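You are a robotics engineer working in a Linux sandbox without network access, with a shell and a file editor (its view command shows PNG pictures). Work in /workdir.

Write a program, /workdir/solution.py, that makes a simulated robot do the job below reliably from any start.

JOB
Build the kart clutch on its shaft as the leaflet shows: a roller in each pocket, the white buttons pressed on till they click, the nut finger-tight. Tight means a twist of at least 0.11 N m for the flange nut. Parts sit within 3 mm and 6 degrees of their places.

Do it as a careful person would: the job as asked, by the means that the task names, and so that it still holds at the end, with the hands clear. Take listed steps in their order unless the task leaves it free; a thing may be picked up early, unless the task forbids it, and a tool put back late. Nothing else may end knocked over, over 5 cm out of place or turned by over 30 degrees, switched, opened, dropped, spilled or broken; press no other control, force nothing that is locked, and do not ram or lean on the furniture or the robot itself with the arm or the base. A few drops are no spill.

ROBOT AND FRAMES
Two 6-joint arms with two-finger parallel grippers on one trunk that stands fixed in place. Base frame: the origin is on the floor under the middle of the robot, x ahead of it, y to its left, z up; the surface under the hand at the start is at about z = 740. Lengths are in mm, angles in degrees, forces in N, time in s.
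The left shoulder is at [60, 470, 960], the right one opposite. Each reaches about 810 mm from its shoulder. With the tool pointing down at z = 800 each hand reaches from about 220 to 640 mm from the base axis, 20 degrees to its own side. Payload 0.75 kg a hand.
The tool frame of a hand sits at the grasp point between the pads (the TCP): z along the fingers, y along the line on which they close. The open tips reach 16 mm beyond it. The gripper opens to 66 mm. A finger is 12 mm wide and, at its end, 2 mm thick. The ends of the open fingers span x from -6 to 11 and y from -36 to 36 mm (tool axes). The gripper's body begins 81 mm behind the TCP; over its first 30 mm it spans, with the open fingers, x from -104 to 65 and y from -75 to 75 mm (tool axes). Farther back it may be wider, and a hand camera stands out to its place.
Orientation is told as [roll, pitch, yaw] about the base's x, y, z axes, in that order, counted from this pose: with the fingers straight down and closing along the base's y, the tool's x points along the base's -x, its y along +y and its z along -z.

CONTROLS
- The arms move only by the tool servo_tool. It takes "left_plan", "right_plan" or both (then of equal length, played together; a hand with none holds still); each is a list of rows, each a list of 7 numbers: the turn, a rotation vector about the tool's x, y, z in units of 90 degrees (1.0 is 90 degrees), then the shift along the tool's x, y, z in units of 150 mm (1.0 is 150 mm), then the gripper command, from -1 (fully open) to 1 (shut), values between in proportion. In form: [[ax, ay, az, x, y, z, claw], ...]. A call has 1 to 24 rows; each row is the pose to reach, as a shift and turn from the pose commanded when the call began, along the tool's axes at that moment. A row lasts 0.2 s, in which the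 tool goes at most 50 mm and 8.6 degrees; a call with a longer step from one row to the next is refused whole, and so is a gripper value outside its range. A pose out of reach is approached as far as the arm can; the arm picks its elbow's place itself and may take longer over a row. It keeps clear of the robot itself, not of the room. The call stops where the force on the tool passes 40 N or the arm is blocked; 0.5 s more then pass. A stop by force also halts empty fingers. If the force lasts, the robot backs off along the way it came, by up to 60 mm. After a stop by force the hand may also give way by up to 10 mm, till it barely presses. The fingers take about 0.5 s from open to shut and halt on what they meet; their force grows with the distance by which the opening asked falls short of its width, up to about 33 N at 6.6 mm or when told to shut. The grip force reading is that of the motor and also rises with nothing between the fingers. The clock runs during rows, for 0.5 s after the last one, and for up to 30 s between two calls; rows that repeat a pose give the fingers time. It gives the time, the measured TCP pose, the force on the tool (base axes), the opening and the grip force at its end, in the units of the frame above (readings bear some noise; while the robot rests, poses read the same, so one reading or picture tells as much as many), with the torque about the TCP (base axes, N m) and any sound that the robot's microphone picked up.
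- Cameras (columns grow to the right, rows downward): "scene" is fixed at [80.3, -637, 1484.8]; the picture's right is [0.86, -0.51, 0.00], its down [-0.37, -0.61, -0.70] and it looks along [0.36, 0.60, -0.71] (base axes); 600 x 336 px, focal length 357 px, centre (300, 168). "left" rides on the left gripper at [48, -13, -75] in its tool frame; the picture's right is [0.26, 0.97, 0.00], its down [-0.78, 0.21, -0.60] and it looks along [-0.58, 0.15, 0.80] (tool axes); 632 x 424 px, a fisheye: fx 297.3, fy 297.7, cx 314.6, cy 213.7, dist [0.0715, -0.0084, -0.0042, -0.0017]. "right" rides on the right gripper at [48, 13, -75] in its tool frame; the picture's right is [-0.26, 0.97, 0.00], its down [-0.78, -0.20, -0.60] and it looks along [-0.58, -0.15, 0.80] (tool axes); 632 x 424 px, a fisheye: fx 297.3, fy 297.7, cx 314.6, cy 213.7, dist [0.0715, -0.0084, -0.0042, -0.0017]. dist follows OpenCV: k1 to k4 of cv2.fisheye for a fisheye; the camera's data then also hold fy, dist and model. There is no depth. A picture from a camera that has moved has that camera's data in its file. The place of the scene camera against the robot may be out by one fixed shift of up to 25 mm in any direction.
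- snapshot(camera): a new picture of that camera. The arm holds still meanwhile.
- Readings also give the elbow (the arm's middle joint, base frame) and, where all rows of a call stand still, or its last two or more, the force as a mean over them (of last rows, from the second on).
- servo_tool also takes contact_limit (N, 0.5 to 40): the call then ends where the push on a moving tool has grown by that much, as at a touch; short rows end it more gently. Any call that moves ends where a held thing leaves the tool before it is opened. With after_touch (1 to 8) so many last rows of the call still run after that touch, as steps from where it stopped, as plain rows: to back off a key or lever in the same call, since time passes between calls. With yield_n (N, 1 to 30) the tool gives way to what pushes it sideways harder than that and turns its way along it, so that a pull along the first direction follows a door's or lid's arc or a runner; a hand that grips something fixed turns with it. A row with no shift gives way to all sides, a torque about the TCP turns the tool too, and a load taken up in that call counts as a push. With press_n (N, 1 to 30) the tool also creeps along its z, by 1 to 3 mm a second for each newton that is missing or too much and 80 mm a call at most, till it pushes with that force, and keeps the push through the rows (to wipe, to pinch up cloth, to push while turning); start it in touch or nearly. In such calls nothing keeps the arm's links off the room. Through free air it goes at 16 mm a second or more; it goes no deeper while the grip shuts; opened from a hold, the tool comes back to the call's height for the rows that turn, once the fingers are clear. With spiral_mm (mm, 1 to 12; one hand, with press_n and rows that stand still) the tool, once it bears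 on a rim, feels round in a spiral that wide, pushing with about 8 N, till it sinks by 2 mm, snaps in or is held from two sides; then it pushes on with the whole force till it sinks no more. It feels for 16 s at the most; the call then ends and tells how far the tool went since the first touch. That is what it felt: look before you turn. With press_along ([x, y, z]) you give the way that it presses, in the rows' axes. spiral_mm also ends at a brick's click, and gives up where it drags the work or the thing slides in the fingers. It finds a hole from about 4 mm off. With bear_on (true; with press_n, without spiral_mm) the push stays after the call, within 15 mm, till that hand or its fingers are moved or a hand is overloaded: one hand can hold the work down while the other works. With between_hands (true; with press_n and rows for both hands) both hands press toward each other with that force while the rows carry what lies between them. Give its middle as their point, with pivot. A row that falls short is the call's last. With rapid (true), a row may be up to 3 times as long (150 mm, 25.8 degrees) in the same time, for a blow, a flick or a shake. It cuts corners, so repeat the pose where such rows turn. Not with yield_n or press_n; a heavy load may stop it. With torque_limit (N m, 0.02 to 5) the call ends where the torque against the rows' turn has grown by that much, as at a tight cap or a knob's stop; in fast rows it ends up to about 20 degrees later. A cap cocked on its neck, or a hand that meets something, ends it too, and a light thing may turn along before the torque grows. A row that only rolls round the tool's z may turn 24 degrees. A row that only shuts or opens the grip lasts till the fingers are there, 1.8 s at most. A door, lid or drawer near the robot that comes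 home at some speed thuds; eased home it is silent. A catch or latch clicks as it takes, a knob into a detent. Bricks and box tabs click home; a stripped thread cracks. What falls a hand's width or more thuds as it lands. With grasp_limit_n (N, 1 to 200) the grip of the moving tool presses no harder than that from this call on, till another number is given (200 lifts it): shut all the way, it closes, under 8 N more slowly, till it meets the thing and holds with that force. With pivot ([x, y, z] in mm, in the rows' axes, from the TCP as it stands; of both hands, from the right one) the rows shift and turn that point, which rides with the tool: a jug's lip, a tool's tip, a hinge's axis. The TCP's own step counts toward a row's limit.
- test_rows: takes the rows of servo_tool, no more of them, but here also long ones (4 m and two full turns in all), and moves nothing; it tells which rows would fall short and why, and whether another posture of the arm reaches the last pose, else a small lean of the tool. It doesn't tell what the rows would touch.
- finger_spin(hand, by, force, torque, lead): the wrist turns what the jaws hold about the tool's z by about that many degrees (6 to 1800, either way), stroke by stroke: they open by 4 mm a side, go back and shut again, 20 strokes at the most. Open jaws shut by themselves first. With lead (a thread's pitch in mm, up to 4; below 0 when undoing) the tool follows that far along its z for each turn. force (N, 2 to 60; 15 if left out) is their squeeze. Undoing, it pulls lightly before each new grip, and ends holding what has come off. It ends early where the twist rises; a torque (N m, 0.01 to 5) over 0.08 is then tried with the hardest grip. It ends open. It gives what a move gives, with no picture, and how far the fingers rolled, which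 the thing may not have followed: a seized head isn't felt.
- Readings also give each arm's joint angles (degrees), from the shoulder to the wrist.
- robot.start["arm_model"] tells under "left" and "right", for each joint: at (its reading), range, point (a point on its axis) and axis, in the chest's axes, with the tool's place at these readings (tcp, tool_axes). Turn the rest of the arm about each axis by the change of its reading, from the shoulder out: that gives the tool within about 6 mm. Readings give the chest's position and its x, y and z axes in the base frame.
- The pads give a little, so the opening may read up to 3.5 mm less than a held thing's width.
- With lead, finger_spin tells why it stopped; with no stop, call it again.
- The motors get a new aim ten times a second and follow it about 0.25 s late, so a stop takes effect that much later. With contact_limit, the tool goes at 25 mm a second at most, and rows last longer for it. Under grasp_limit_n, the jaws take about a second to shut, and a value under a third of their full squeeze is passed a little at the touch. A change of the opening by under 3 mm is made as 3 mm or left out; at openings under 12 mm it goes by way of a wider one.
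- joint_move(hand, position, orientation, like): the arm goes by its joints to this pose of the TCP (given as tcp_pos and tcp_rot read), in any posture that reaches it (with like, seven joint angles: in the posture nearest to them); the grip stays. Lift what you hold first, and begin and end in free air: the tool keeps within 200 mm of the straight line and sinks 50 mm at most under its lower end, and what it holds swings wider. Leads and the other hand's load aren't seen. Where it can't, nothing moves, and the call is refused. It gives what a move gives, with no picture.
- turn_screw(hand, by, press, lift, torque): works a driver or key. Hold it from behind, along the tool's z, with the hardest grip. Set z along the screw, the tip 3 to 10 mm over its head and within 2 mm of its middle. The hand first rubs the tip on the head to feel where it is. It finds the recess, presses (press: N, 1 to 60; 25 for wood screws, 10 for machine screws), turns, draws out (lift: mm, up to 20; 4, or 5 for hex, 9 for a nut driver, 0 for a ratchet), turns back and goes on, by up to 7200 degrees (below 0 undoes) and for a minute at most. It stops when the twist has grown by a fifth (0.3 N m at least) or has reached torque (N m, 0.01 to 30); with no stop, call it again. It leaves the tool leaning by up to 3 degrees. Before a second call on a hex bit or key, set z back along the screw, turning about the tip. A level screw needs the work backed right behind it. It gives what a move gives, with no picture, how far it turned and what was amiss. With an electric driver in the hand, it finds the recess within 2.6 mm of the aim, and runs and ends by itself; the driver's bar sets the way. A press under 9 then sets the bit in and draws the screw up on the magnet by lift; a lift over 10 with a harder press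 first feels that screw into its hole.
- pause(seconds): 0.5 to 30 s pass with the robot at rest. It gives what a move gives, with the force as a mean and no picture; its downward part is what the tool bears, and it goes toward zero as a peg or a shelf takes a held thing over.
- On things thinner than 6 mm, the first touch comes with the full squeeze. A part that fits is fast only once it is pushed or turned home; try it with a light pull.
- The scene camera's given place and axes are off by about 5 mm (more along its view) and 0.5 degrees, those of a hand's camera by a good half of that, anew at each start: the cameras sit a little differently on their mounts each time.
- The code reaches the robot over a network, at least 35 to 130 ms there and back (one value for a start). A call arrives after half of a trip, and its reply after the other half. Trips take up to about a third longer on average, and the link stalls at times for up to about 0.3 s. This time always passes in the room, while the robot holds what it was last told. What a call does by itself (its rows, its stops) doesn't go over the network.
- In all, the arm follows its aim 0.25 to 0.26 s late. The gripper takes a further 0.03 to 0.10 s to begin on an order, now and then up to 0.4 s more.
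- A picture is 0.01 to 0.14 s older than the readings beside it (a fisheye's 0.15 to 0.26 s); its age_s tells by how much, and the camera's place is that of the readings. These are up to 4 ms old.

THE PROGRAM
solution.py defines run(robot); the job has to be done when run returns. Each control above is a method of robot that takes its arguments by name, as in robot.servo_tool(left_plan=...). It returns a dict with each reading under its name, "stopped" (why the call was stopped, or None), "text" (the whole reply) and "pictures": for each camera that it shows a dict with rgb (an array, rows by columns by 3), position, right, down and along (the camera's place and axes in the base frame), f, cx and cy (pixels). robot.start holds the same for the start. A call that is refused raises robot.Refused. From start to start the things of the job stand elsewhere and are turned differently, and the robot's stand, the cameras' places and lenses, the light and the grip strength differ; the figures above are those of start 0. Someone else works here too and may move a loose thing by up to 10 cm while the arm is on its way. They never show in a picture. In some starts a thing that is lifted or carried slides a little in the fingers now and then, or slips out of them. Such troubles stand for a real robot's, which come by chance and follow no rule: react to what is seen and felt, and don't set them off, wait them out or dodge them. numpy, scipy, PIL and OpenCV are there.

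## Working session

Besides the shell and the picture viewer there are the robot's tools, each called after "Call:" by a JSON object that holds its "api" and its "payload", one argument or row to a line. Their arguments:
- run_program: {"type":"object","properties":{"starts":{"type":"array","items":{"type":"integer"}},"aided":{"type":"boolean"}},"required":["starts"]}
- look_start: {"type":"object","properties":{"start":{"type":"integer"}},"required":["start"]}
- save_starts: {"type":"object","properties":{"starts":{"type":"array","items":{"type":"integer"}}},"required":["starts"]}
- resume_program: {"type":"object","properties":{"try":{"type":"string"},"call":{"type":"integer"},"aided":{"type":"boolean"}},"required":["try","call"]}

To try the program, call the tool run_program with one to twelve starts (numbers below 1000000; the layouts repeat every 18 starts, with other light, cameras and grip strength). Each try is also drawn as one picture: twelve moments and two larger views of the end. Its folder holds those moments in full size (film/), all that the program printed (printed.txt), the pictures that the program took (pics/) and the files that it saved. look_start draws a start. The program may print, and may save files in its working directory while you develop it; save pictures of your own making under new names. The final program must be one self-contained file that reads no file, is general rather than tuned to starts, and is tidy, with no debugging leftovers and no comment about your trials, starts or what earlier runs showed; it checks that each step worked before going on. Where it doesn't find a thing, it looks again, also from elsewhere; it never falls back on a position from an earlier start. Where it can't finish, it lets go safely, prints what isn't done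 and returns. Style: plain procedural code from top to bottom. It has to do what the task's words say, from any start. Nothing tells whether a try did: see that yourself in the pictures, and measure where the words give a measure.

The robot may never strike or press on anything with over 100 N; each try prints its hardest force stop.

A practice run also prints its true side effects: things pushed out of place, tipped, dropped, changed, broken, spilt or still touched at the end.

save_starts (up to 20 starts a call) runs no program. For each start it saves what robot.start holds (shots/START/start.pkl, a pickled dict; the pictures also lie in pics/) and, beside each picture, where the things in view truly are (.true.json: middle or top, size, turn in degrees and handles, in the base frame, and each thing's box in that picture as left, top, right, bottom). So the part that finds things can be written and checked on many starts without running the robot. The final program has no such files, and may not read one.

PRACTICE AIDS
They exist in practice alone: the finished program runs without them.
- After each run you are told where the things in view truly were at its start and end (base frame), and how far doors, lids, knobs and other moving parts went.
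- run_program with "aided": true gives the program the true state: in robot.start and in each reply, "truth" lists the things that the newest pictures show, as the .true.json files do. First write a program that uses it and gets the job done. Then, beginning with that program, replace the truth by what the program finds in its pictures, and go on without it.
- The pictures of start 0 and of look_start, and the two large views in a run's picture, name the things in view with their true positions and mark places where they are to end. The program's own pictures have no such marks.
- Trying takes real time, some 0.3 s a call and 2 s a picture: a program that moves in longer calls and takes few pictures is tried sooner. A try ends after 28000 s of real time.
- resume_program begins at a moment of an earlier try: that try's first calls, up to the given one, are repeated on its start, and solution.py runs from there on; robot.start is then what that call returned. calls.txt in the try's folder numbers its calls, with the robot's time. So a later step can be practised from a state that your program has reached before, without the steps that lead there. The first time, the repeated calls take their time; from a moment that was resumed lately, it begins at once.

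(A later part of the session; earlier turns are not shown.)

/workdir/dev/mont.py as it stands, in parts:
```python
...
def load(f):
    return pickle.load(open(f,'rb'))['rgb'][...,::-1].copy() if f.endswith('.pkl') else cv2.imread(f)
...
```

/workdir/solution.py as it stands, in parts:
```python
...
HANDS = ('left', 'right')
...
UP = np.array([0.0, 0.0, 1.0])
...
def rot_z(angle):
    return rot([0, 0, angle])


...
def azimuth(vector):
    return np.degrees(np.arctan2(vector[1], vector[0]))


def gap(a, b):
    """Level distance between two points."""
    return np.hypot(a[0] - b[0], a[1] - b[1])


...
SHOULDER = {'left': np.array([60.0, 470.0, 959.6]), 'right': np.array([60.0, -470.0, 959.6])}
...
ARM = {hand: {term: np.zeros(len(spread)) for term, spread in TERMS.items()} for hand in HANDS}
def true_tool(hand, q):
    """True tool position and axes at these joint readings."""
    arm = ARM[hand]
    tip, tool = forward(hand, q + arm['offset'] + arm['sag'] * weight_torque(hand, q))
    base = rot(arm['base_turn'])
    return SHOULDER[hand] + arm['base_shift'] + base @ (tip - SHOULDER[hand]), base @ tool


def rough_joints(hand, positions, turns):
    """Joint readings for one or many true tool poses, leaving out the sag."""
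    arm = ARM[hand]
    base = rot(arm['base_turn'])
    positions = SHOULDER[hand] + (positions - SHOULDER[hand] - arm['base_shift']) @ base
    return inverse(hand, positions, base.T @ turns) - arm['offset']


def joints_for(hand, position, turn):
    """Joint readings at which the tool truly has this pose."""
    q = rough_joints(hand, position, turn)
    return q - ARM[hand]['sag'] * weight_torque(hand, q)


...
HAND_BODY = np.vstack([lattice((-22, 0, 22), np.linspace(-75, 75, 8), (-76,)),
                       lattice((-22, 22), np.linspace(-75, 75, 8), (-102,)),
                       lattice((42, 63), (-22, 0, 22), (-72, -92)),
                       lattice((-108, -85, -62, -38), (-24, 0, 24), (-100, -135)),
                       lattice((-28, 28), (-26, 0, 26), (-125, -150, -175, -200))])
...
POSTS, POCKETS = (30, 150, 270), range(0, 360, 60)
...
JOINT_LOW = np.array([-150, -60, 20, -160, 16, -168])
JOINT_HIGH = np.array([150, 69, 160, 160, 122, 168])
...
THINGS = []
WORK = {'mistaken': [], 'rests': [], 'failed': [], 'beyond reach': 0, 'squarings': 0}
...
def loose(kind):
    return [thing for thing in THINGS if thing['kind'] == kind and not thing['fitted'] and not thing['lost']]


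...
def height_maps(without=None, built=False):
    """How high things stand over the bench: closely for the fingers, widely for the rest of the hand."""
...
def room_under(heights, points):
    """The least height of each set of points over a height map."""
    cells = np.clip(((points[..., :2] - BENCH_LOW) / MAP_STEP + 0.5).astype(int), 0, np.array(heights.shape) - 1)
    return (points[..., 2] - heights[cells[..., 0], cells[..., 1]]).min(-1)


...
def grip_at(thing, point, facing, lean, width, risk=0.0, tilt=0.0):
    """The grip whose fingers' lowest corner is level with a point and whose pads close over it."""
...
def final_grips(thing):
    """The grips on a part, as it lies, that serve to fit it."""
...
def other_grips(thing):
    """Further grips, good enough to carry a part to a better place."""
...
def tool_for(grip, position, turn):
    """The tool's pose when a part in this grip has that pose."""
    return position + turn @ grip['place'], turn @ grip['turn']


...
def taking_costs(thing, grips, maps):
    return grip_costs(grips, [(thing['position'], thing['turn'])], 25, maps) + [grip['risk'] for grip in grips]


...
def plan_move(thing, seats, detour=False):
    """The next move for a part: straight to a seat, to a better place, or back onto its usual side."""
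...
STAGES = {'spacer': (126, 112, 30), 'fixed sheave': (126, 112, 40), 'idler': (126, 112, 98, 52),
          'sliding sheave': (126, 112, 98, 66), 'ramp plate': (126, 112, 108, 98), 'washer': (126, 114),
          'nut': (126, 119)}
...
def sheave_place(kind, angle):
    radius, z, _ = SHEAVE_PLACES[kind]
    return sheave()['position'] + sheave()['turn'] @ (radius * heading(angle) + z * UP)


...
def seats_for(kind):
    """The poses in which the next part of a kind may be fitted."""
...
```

View /tmp/a.png

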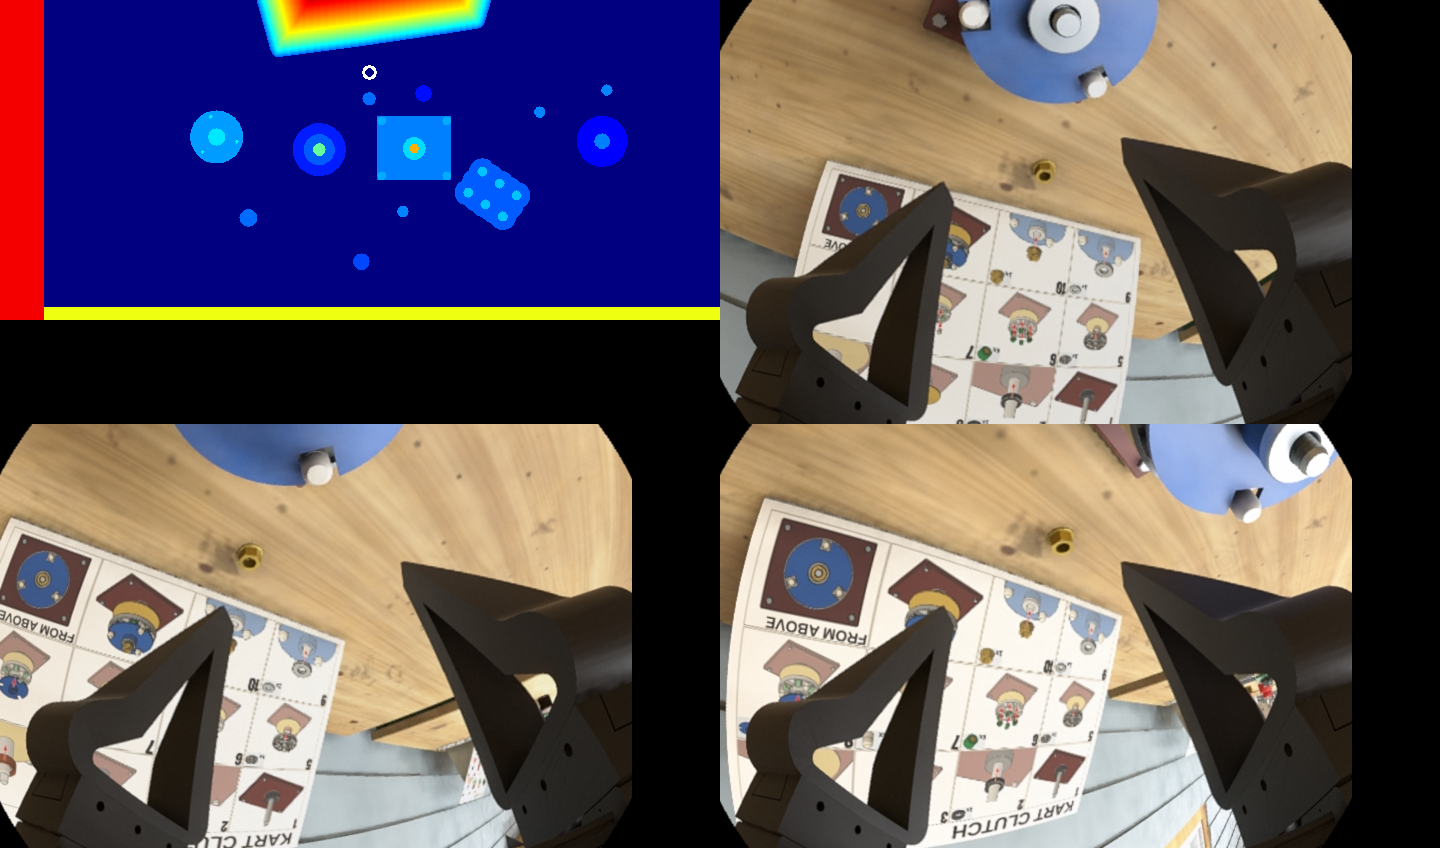

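```bash
cd /workdir; cat > dev/tnut.py <<'EOF'
exec(open('/workdir/dev/lib.py').read()); exec(open('/workdir/src/90_run.py').read())
def dbg(*a): pass
S=pickle.load(open('/tmp/state_226.pkl','rb')); ARM.update(S['ARM']); WORK.update(S['WORK']); THINGS[:]=S['THINGS']
nut=loose('nut')[0]
for t in THINGS:
    if t is not nut:
        if t['kind'] in STAGES: t.update(position=WORK['axis']+STAGES[t['kind']][-1]*UP,fitted=True,turn=rot_z(148))
for k,t in enumerate([t for t in THINGS if t['kind']=='roller']): t.update(angle=POCKETS[k],fitted=True); t['position']=sheave_place('roller',t['angle'])
for k,t in enumerate([t for t in THINGS if t['kind']=='button']): t.update(angle=POSTS[k],fitted=True,turn=np.eye(3)); t['position']=sheave_place('button',t['angle'])
nut.update(position=np.array([642.,-19.5,740]),turn=rot_z(149))
if __name__=='__main__':
  maps=height_maps(nut); g=final_grips(nut)+other_grips(nut); print(len(g), taking_costs(nut,g,maps).min((1,2)))
  flat=(np.full_like(maps[0],740),)*2
  print('flat',taking_costs(nut,g,flat).min((1,2)), 'fingers only', taking_costs(nut,g,(maps[0],flat[1])).min((1,2)))
  print([gap(nut['position'],SHOULDER[h]) for h in HANDS])
  for h in HANDS:
    rows=[]
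    for x in g:
        p,T=tool_for(x,nut['position'],nut['turn']); q=rough_joints(h,p,T); m=np.minimum(q-JOINT_LOW,JOINT_HIGH-q)
        q2=rough_joints(h,p+25*UP,T); m2=np.minimum(q2-JOINT_LOW,JOINT_HIGH-q2)
        rows.append((min(m.min(),m2.min()),m.argmin(),room_under(maps[1],p+HAND_BODY@T.T),azimuth(T[:,2]),np.degrees(np.arccos(-T[2,2])),q.round()))
    rows.sort(key=lambda r:-min(r[0],r[2]/3))
    for r in rows[:8]: print(h,*[np.round(x,1) for x in r])
  print(plan_move(nut,seats_for('nut'))['cost'])
EOF
python3 dev/tnut.py; grep -n "def tool_turn" -A8 solution.py; sed -n 575,686p solution.py
```

```text
420 [inf inf]
flat [inf inf] fingers only [inf inf]
[np.float64(760.4829057907876), np.float64(735.9852240364612)]
left -9.2 1 26.7 0.0 0.0 [-40.  78.  12.   1.  89.  21.]
left -9.2 1 36.5 0.0 0.0 [-40.  78.  12.   1.  89.  81.]
left -9.2 1 -12.1 0.0 0.0 [-40.  78.  12.   1.  89. -39.]
left -9.2 1 43.9 0.0 0.0 [-40.  78.  12.   1.  89. 141.]
left -9.2 1 35.4 0.0 0.0 [-40.  78.  12.   1.  89. -99.]
left -9.2 1 26.7 0.0 0.0 [ -40.   78.   12.    1.   89. -159.]
left -9.2 1 25.7 0.0 0.0 [-40.  78.  12.   1.  89.  21.]
left -9.2 1 29.5 0.0 0.0 [-40.  78.  12.   1.  89.  11.]
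right -9.7 1 -12.1 0.0 0.0 [39. 79. 12. -3. 89. 42.]
right -9.7 1 26.7 0.0 0.0 [ 39.  79.  12.  -3.  89. 102.]
right -9.7 1 35.4 0.0 0.0 [ 39.  79.  12.  -3.  89. -18.]
right -9.7 1 36.5 0.0 0.0 [ 39.  79.  12.  -3.  89. 162.]
right -9.7 1 26.7 0.0 0.0 [ 39.  79.  12.  -3.  89. -78.]
right -9.7 1 43.9 0.0 0.0 [  39.   79.   12.   -3.   89. -138.]
right -9.8 1 -10.9 0.0 0.0 [39. 79. 12. -3. 89. 32.]
right -9.8 1 -15.3 0.0 0.0 [39. 79. 12. -3. 89. 22.]
inf
69:def tool_turn(facing, lean):
70-    """Tool axes with the camera looking toward `facing` and the fingers leaning that way."""
71-    return rot_z(facing) @ rot_y(-lean) @ TOOL_DOWN
72-
73-
74-# ---------------------------------------------------------------- kinematics
75-# Joint vectors: base turn, shoulder, elbow, forearm roll, wrist pitch, tool roll.
76-
77-SHOULDER = {'left': np.array([60.0, 470.0, 959.6]), 'right': np.array([60.0, -470.0, 959.6])}
    """Kalman step on the lag of each joint that was meant to move."""
    arm = ARM[hand]
    for k, terms in enumerate(lag_terms(hand, wanted, ways)):
        if ways[k]:
            doubt = arm['doubt'][k] + np.diag([0.08, 0, 0.03]) ** 2
            gain = doubt @ terms / (terms @ doubt @ terms + 0.09 ** 2)
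            change = arm['lag'][k] + gain * np.clip(wanted[k] - arm['q'][k], -0.6, 0.6) - LAG_START[k]
            arm['lag'][k] = LAG_START[k] + np.clip(change, -LAG_LEEWAY[k], LAG_LEEWAY[k])
            arm['doubt'][k] = doubt - np.outer(gain, terms @ doubt)


def reset_aim(robot, hand):
    """Give the arm an absolute aim where it stands, since a stop leaves its aim in doubt."""
    aim = aim_for(hand, ARM[hand]['q'])
    tip, tool = forward(hand, aim)
    angles = Rotation.from_matrix(tool @ TOOL_DOWN.T).as_euler('xyz', degrees=True)
    take_readings(robot.joint_move(hand=hand, position=tip.tolist(), orientation=angles.tolist(),
                                   like=list(ARM[hand]['listed'])))
    ARM[hand].update(aim=aim, astray=False)


def step_size(hand, a, b):
    """The step between two joint vectors as a share of the longest row."""
    (tip_a, tool_a), (tip_b, tool_b) = forward(hand, a), forward(hand, b)
    return max(np.linalg.norm(tip_b - tip_a) / 48, np.linalg.norm(rotvec(tool_a.T @ tool_b)) / 8.3)


def play(robot, hand, aims, **options):
    """Send joint aims as rows; tells whether they all ran as asked."""
    arm = ARM[hand]
    aims = np.clip(aims, JOINT_LOW - 5, JOINT_HIGH + 0.8)
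    rows = []
    for before, aim in zip([arm['aim']] + list(aims), aims):
        rows += list(np.linspace(before, aim, int(step_size(hand, before, aim) * 1.1) + 2)[1:])
    for batch in np.array_split(rows, -(-len(rows) // 24)):
        tip, tool = forward(hand, arm['aim'])
        plan = [[*rotvec(tool.T @ turn) / 90, *tool.T @ (place - tip) / 150, arm['claw']]
                for place, turn in (forward(hand, aim) for aim in batch)]
        reply = take_readings(robot.servo_tool(**{hand + '_plan': plan}, **options))
        arm['aim'] = batch[-1]
        if reply['stopped']:
            for halted in HANDS:
                ARM[halted].update(aim=aim_for(halted, ARM[halted]['q']), astray=True)
        short = 'out of reach' in reply['text']
        if short:
            reset_aim(robot, hand)
        if HELD[hand] and arm['width'] < 7:
            thing, HELD[hand], LOAD[hand] = HELD[hand], None, 0.0
            thing.update(position=pose(hand)[0], fitted=False, lost=True)
            raise RuntimeError('the %s slipped out of the fingers' % thing['kind'])
        if short or reply['stopped']:
            return False
    return True


def follow(robot, hand, path, pace=0.7, free=True, **options):
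    """Move smoothly through joint readings; `free` says that nothing should be touched on the way."""
    path = np.array([ARM[hand]['q']] + list(path))
    lengths = np.cumsum([0] + [step_size(hand, a, b) + np.abs(b - a).max() / 30 + 1e-6
                               for a, b in zip(path, path[1:])])
    ramp = np.arange(1.0, int(lengths[-1] / pace) + 5)
    speeds = np.minimum(1, np.minimum(ramp / 3, ramp[::-1] / 4))
    marks = lengths[-1] * np.cumsum(speeds) / speeds.sum()
    wanted = np.array([np.interp(marks, lengths, joint) for joint in path.T]).T
    steps = np.diff(wanted, axis=0, prepend=path[:1])
    ways = np.sign(steps) * (np.abs(steps) > 1e-4)
    aims = [aim_for(hand, q, way) for q, way in zip(wanted, ways)]
    done = play(robot, hand, aims + aims[-1:] * 5, **options)
    if free and not done:
        raise RuntimeError('the %s arm was held up on its way' % hand)
    if done and np.isfinite(strain(path[-1])) and bearing(hand) < 8:
        learn_lag(hand, path[-1], ways[-1] if free else ways[-1] * [0, -1 < bearing(hand) < 3, 0, 0, 0, 0])
    return done


def bear_down(robot, hand, point, q, force):
    """Aim so that a point of the tool, resting at these joint readings, pushes straight down."""
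    slopes = jacobian(hand, q + ARM[hand]['offset'])
    levers = np.degrees(slopes[2]) + np.cross(slopes[3:].T, true_tool(hand, q)[1] @ point)[:, 2]
    bends = -force * levers / 1000 * GIVE
    aim = aim_for(hand, q, np.clip(bends / 0.3, -1, 1)) + bends
    return play(robot, hand, np.linspace(ARM[hand]['aim'], aim, 4)[[1, 2, 3, 3, 3, 3]])


def rest(robot, hand, rows=2):
    """Let the joints sit in the middle of their friction."""
    return play(robot, hand, [aim_for(hand, ARM[hand]['q'])] * rows)


def nudged(hand, q, point, shift, twist=0.0, joints=(1, 3, 4, 5)):
    """Joint readings that shift a point of the tool and twist it about the vertical, by these joints."""
    joints, q = list(joints), q.copy()
    tip, start = true_tool(hand, q)
    goal = tip + start @ point + shift
    weights = np.array([1, 1, 1 if 1 in joints else 0.02, 1])
    for _ in range(3):
        tip, tool = true_tool(hand, q)
        slopes = jacobian(hand, q + ARM[hand]['offset'])
        slopes[:3] += np.radians(np.cross(slopes[3:].T, tool @ point).T)
        slopes = slopes[[0, 1, 2, 5]][:, joints] * weights[:, None]
        error = np.r_[goal - tip - tool @ point, twist - rotvec(tool @ start.T)[2]] * weights
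        q[joints] += np.linalg.solve(slopes.T @ slopes + 0.01 * np.eye(len(joints)), slopes.T @ error)
    return q


def set_grip(robot, hand, width):
    """Open the fingers to a width, or shut them with 0."""
    ARM[hand]['claw'] = float(np.clip(1 - width / 33, -1, 1))
    rest(robot, hand, 5)
    return ARM[hand]['width']
```

```bash
cd /workdir; sed -n 77,108p solution.py; python3 - <<'EOF'
import pickle
S=pickle.load(open('shots/226/start.pkl','rb')); print([(j['range']) for j in S['arm_model']['right']['joints']] if 'joints' in S['arm_model']['right'] else S['arm_model']['right'])
EOF
cat > /tmp/t2.py <<'EOF'
__name__='x'
exec(open('/workdir/dev/tnut.py').read())
maps=height_maps(nut)
for h in HANDS:
  print(h,ARM[h]['offset'],ARM[h]['base_shift'],ARM[h]['base_turn'])
  out=azimuth(nut['position']-SHOULDER[h])
  for side,sg in ((0,1),(180,-1)):
    for lean in range(0,80,5):
      x=grip_at(nut,nut['position']+5*UP,out+side,sg*lean,18); p,T=tool_for(x,nut['position'],nut['turn'])
      q=joints_for(h,p,T); err=np.linalg.norm(true_tool(h,q)[0]-p)
      print(side,lean,q.round(1),'err %.1f'%err,'body room %.0f'%room_under(maps[1],p+HAND_BODY@T.T))
EOF
python3 /tmp/t2.py
```

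```text
SHOULDER = {'left': np.array([60.0, 470.0, 959.6]), 'right': np.array([60.0, -470.0, 959.6])}
UPPER_ARM = np.array([60.0, 0.0, 300.0])
FOREARM, HAND_LENGTH = 300.0, 199.4
MIRROR = np.array([-1, 1, 1, -1, 1, -1])
LOAD = {'left': 0.0, 'right': 0.0}


def chain(hand, q):
    """Tool position and axes, and each joint's axis and pivot."""
    base = rot_z(q[0])
    upper = base @ rot_y(q[1])
    fore = upper @ rot_y(q[2])
    rolled = fore @ rot_z(q[3])
    pitched = rolled @ rot_y(q[4])
    tool = pitched @ rot_z(q[5])
    shoulder = SHOULDER[hand]
    elbow = shoulder + upper @ UPPER_ARM
    wrist = elbow + FOREARM * fore[:, 2]
    axes = np.array([base[:, 2], upper[:, 1], fore[:, 1], rolled[:, 2], pitched[:, 1], tool[:, 2]])
    pivots = np.array([shoulder, shoulder, elbow, wrist, wrist, wrist])
    return wrist + HAND_LENGTH * tool[:, 2], tool, axes, pivots


def forward(hand, q):
    return chain(hand, q)[:2]


def jacobian(hand, q):
    """Tool shift (mm) and turn (degrees) for each degree of each joint."""
    tip, _, axes, pivots = chain(hand, q)
    return np.vstack([np.radians(np.cross(axes, tip - pivots).T), axes.T])

{'at': [38.41, -0.91, 0.0, 82.19, -0.05, 99.82, 38.21], 'range': [[-175.0, 175.0], [-104.0, 70.0], [0.0, 0.0], [2.0, 178.0], [-175.0, 175.0], [-105.0, 126.0], [-175.0, 175.0]], 'point': [[60.0, -470.0, -48.0], [60.0, -470.0, 0.0], [60.0, -470.0, 0.0], [102.9, -436.0, 300.9], [257.9, -313.2, 331.2], [335.3, -251.8, 346.4], [333.8, -253.1, 241.7]], 'axis': [[0.0, 0.0, 1.0], [-0.6212, 0.7836, 0.0], [0.0, 0.0, 0.0], [-0.6212, 0.7836, 0.0], [0.7746, 0.614, 0.1516], [-0.6211, 0.7837, -0.0009], [-0.0146, -0.0127, -0.9998]], 'slides': [False, False, False, False, False, False, False], 'tcp': [332.5, -254.3, 146.7], 'tool_axes': [[-0.9999, -0.0024, 0.0138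], [-0.0025, 0.9999, -0.0126], [-0.0138, -0.0127, -0.9998]]}
left [ 0.14  0.35  0.19 -0.66  0.69  0.26] [-0.35  1.98 -0.06] [-0.05 -0.3   0.02]
0 0 [-40.4  78.2  11.9   0.5  89.   -0.4] err 156.1 body room 27
0 5 [-40.4  78.2  11.9   0.5  84.   -0.4] err 137.8 body room 48
0 10 [-40.4  78.4  11.9   0.5  78.9  -0.4] err 119.6 body room 64
0 15 [-40.4  78.7  11.9   0.5  73.6  -0.4] err 101.7 body room 67
0 20 [-40.4  79.1  11.9   0.6  68.1  -0.4] err 84.3 body room 63
0 25 [-40.4  79.7  11.9   0.6  62.6  -0.4] err 67.4 body room 59
0 30 [-40.4  80.5  11.9   0.6  56.8  -0.5] err 51.4 body room 52
0 35 [-40.4  81.4  11.9   0.6  50.9  -0.5] err 36.2 body room 44
0 40 [-40.4  82.5  11.9   0.7  44.8  -0.5] err 22.3 body room 35
0 45 [-40.4  83.7  12.    0.7  38.6  -0.5] err 9.6 body room 26
0 50 [-40.4  81.5  19.3   0.8  28.5  -0.6] err 0.0 body room 17
0 55 [-40.4  76.2  33.1   1.   15.   -0.8] err 0.0 body room 8
0 60 [-40.4  74.5  39.9   1.8   4.9  -1.6] err 0.0 body room -1
0 65 [ -40.4   74.2   44.   178.3    2.5 -178.2] err 0.0 body room -10
0 70 [ -40.5   74.9   46.3  179.8   10.5 -179.7] err 0.0 body room -19
0 75 [ -40.5   76.3   47.2  180.1   17.8 -179.9] err 0.0 body room -28
180 0 [-40.3  78.2  11.9   0.5  89.  179.7] err 156.1 body room 37
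180 5 [-40.3  78.2  11.9   0.5  84.  179.7] err 137.8 body room 51
180 10 [-40.3  78.4  11.9   0.5  78.9 179.7] err 119.6 body room 60
180 15 [-40.3  78.7  11.9   0.5  73.6 179.7] err 101.7 body room 67
180 20 [-40.3  79.1  11.9   0.5  68.1 179.7] err 84.3 body room 63
180 25 [-40.3  79.7  11.9   0.5  62.6 179.7] err 67.4 body room 59
180 30 [-40.3  80.5  11.9   0.5  56.8 179.7] err 51.4 body room 54
180 35 [-40.3  81.4  11.9   0.6  50.9 179.7] err 36.2 body room 41
180 40 [-40.3  82.5  11.9   0.6  44.8 179.6] err 22.3 body room 28
180 45 [-40.3  83.7  12.    0.6  38.6 179.6] err 9.6 body room 14
180 50 [-40.3  81.5  19.3   0.6  28.5 179.6] err 0.0 body room 1
180 55 [-40.3  76.2  33.1   0.6  15.  179.6] err 0.0 body room -13
180 60 [-40.3  74.5  39.9   0.7   4.9 179.5] err 0.0 body room -26
180 65 [-40.3  74.2  44.  180.2   2.5   0. ] err 0.0 body room -39
180 70 [-40.3  74.9  46.3 180.4  10.5  -0.2] err 0.0 body room -52
180 75 [-40.3  76.3  47.2 180.4  17.8  -0.2] err 0.0 body room -65
right [-0.72 -0.22  0.06  2.84  0.42 -3.49] [ 0.35 -1.98 -0.34] [ 0.28 -0.13 -0.12]
0 0 [38.7 78.6 11.6 -3.  89.3  3.6] err 131.0 body room -4
0 5 [38.7 78.6 11.6 -3.  84.3  3.6] err 112.7 body room 21
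0 10 [38.7 78.8 11.6 -3.  79.1  3.6] err 94.5 body room 48
0 15 [38.7 79.1 11.6 -3.  73.8  3.6] err 76.6 body room 59
0 20 [38.7 79.5 11.6 -3.  68.4  3.6] err 59.2 body room 46
0 25 [38.7 80.2 11.6 -3.  62.7  3.6] err 42.3 body room 38
0 30 [38.7 80.9 11.6 -3.  56.9  3.6] err 26.3 body room 30
0 35 [38.7 81.9 11.6 -3.1 51.   3.6] err 11.2 body room 26
0 40 [38.7 77.9 22.  -3.1 39.6  3.7] err 0.0 body room -52
0 45 [38.7 71.8 36.9 -3.2 25.8  3.8] err 0.0 body room -62
0 50 [38.7 69.3 45.  -3.5 15.3  4. ] err 0.0 body room -72
0 55 [38.7 68.1 50.6 -4.3  5.8  4.9] err 0.0 body room -83
0 60 [  38.7   67.8   54.7 -179.4    2.1  180. ] err 0.0 body room -93
0 65 [  38.7   68.3   57.5 -182.1   10.4  182.6] err 0.0 body room -104
0 70 [  38.7   69.4   59.1 -182.4   18.1  183. ] err 0.0 body room -115
0 75 [  38.7   71.1   59.7 -182.6   25.3  183.1] err 0.0 body room -125
180 0 [  38.8   78.6   11.6   -3.    89.3 -176.3] err 131.0 body room 47
180 5 [  38.8   78.6   11.6   -3.    84.3 -176.3] err 112.7 body room 9
180 10 [  38.8   78.8   11.6   -3.    79.1 -176.3] err 94.5 body room -9
180 15 [  38.8   79.1   11.6   -3.    73.8 -176.3] err 76.6 body room -20
180 20 [  38.8   79.5   11.6   -3.1   68.4 -176.3] err 59.2 body room -32
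180 25 [  38.8   80.2   11.6   -3.1   62.7 -176.3] err 42.3 body room -44
180 30 [  38.8   80.9   11.6   -3.1   56.9 -176.3] err 26.3 body room -65
180 35 [  38.8   81.9   11.6   -3.1   51.  -176.2] err 11.2 body room -78
180 40 [  38.8   77.9   22.    -3.2   39.6 -176.1] err 0.0 body room -91
180 45 [  38.8   71.9   36.9   -3.4   25.8 -175.9] err 0.0 body room -112
180 50 [  38.8   69.3   45.    -3.8   15.3 -175.6] err 0.0 body room -125
180 55 [  38.8   68.1   50.6   -5.2    5.8 -174.1] err 0.0 body room -132
180 60 [  38.8   67.8   54.7 -177.     2.1   -2.4] err 0.0 body room -145
180 65 [  38.8   68.3   57.5 -181.5   10.4    2.1] err 0.0 body room -151
180 70 [  38.8   69.4   59.1 -182.    18.1    2.7] err 0.0 body room -166
180 75 [  38.8   71.1   59.7 -182.3   25.3    2.9] err 0.0 body room -181
```

```bash
cd /workdir; cat > /tmp/m.py <<'EOF'
import cv2,glob,json,numpy as np
axes={'224':(495,-60),'225':(495,-110),'425':(545,-60),'228':(495,90),'229':(445,140)}
rows=[]
for s,ax in axes.items():
    best=[]
    for f in sorted(glob.glob('runs/042_start%s/pics/*.png'%s),key=lambda f:int(f.split('/')[-1].split('_')[0])):
        if 'scene' in f: continue
        j=json.load(open(f[:-4]+'.json')); A=np.array([j['right'],j['down'],j['along']]); d=np.array([*ax,835.])-j['position']; l=A@d
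        if l[2]<=0: continue
        th=np.arctan2(np.hypot(l[0],l[1]),l[2]); r=th*(1+0.0715*th**2)*j['f']; u=np.array([j['cx'],j['cy']])+r*l[:2]/np.hypot(l[0],l[1]); D=np.linalg.norm(d)
        if th>0.6 or D>260 or -d[2]/D<0.85: continue
        im=cv2.imread(f); c=cv2.resize(cv2.getRectSubPix(im,(int(150*300/D),)*2,tuple(u.tolist())),(300,300),interpolation=cv2.INTER_CUBIC)
        b,g,rr=c[50:250,50:250].astype(int).transpose(2,0,1); blue=((b-rr)>45).mean(); green=((g-rr>20)&(g-b>10)).mean()
        cv2.putText(c,s+' '+f.split('/')[-1][:-4],(4,16),0,0.5,(0,255,255),1); best.append((c,blue,green))
    opened=[c for c,b,g in best if b<0.03 and g>0.004]
    rows.append(np.vstack([opened[-1],best[-1][0]]))
cv2.imwrite('/tmp/a.png',np.hstack(rows))
EOF
python3 /tmp/m.py; cmp solution.py final_041.py && echo same
```

```text
same
```

View /tmp/a.png

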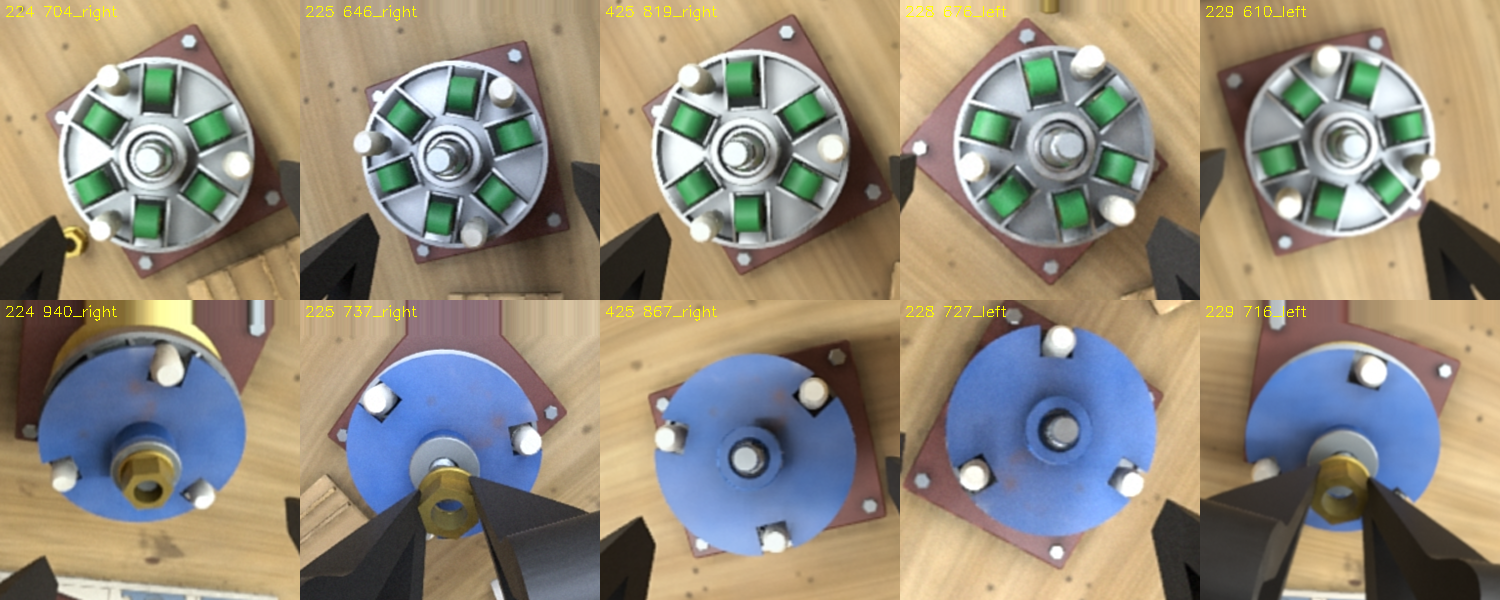

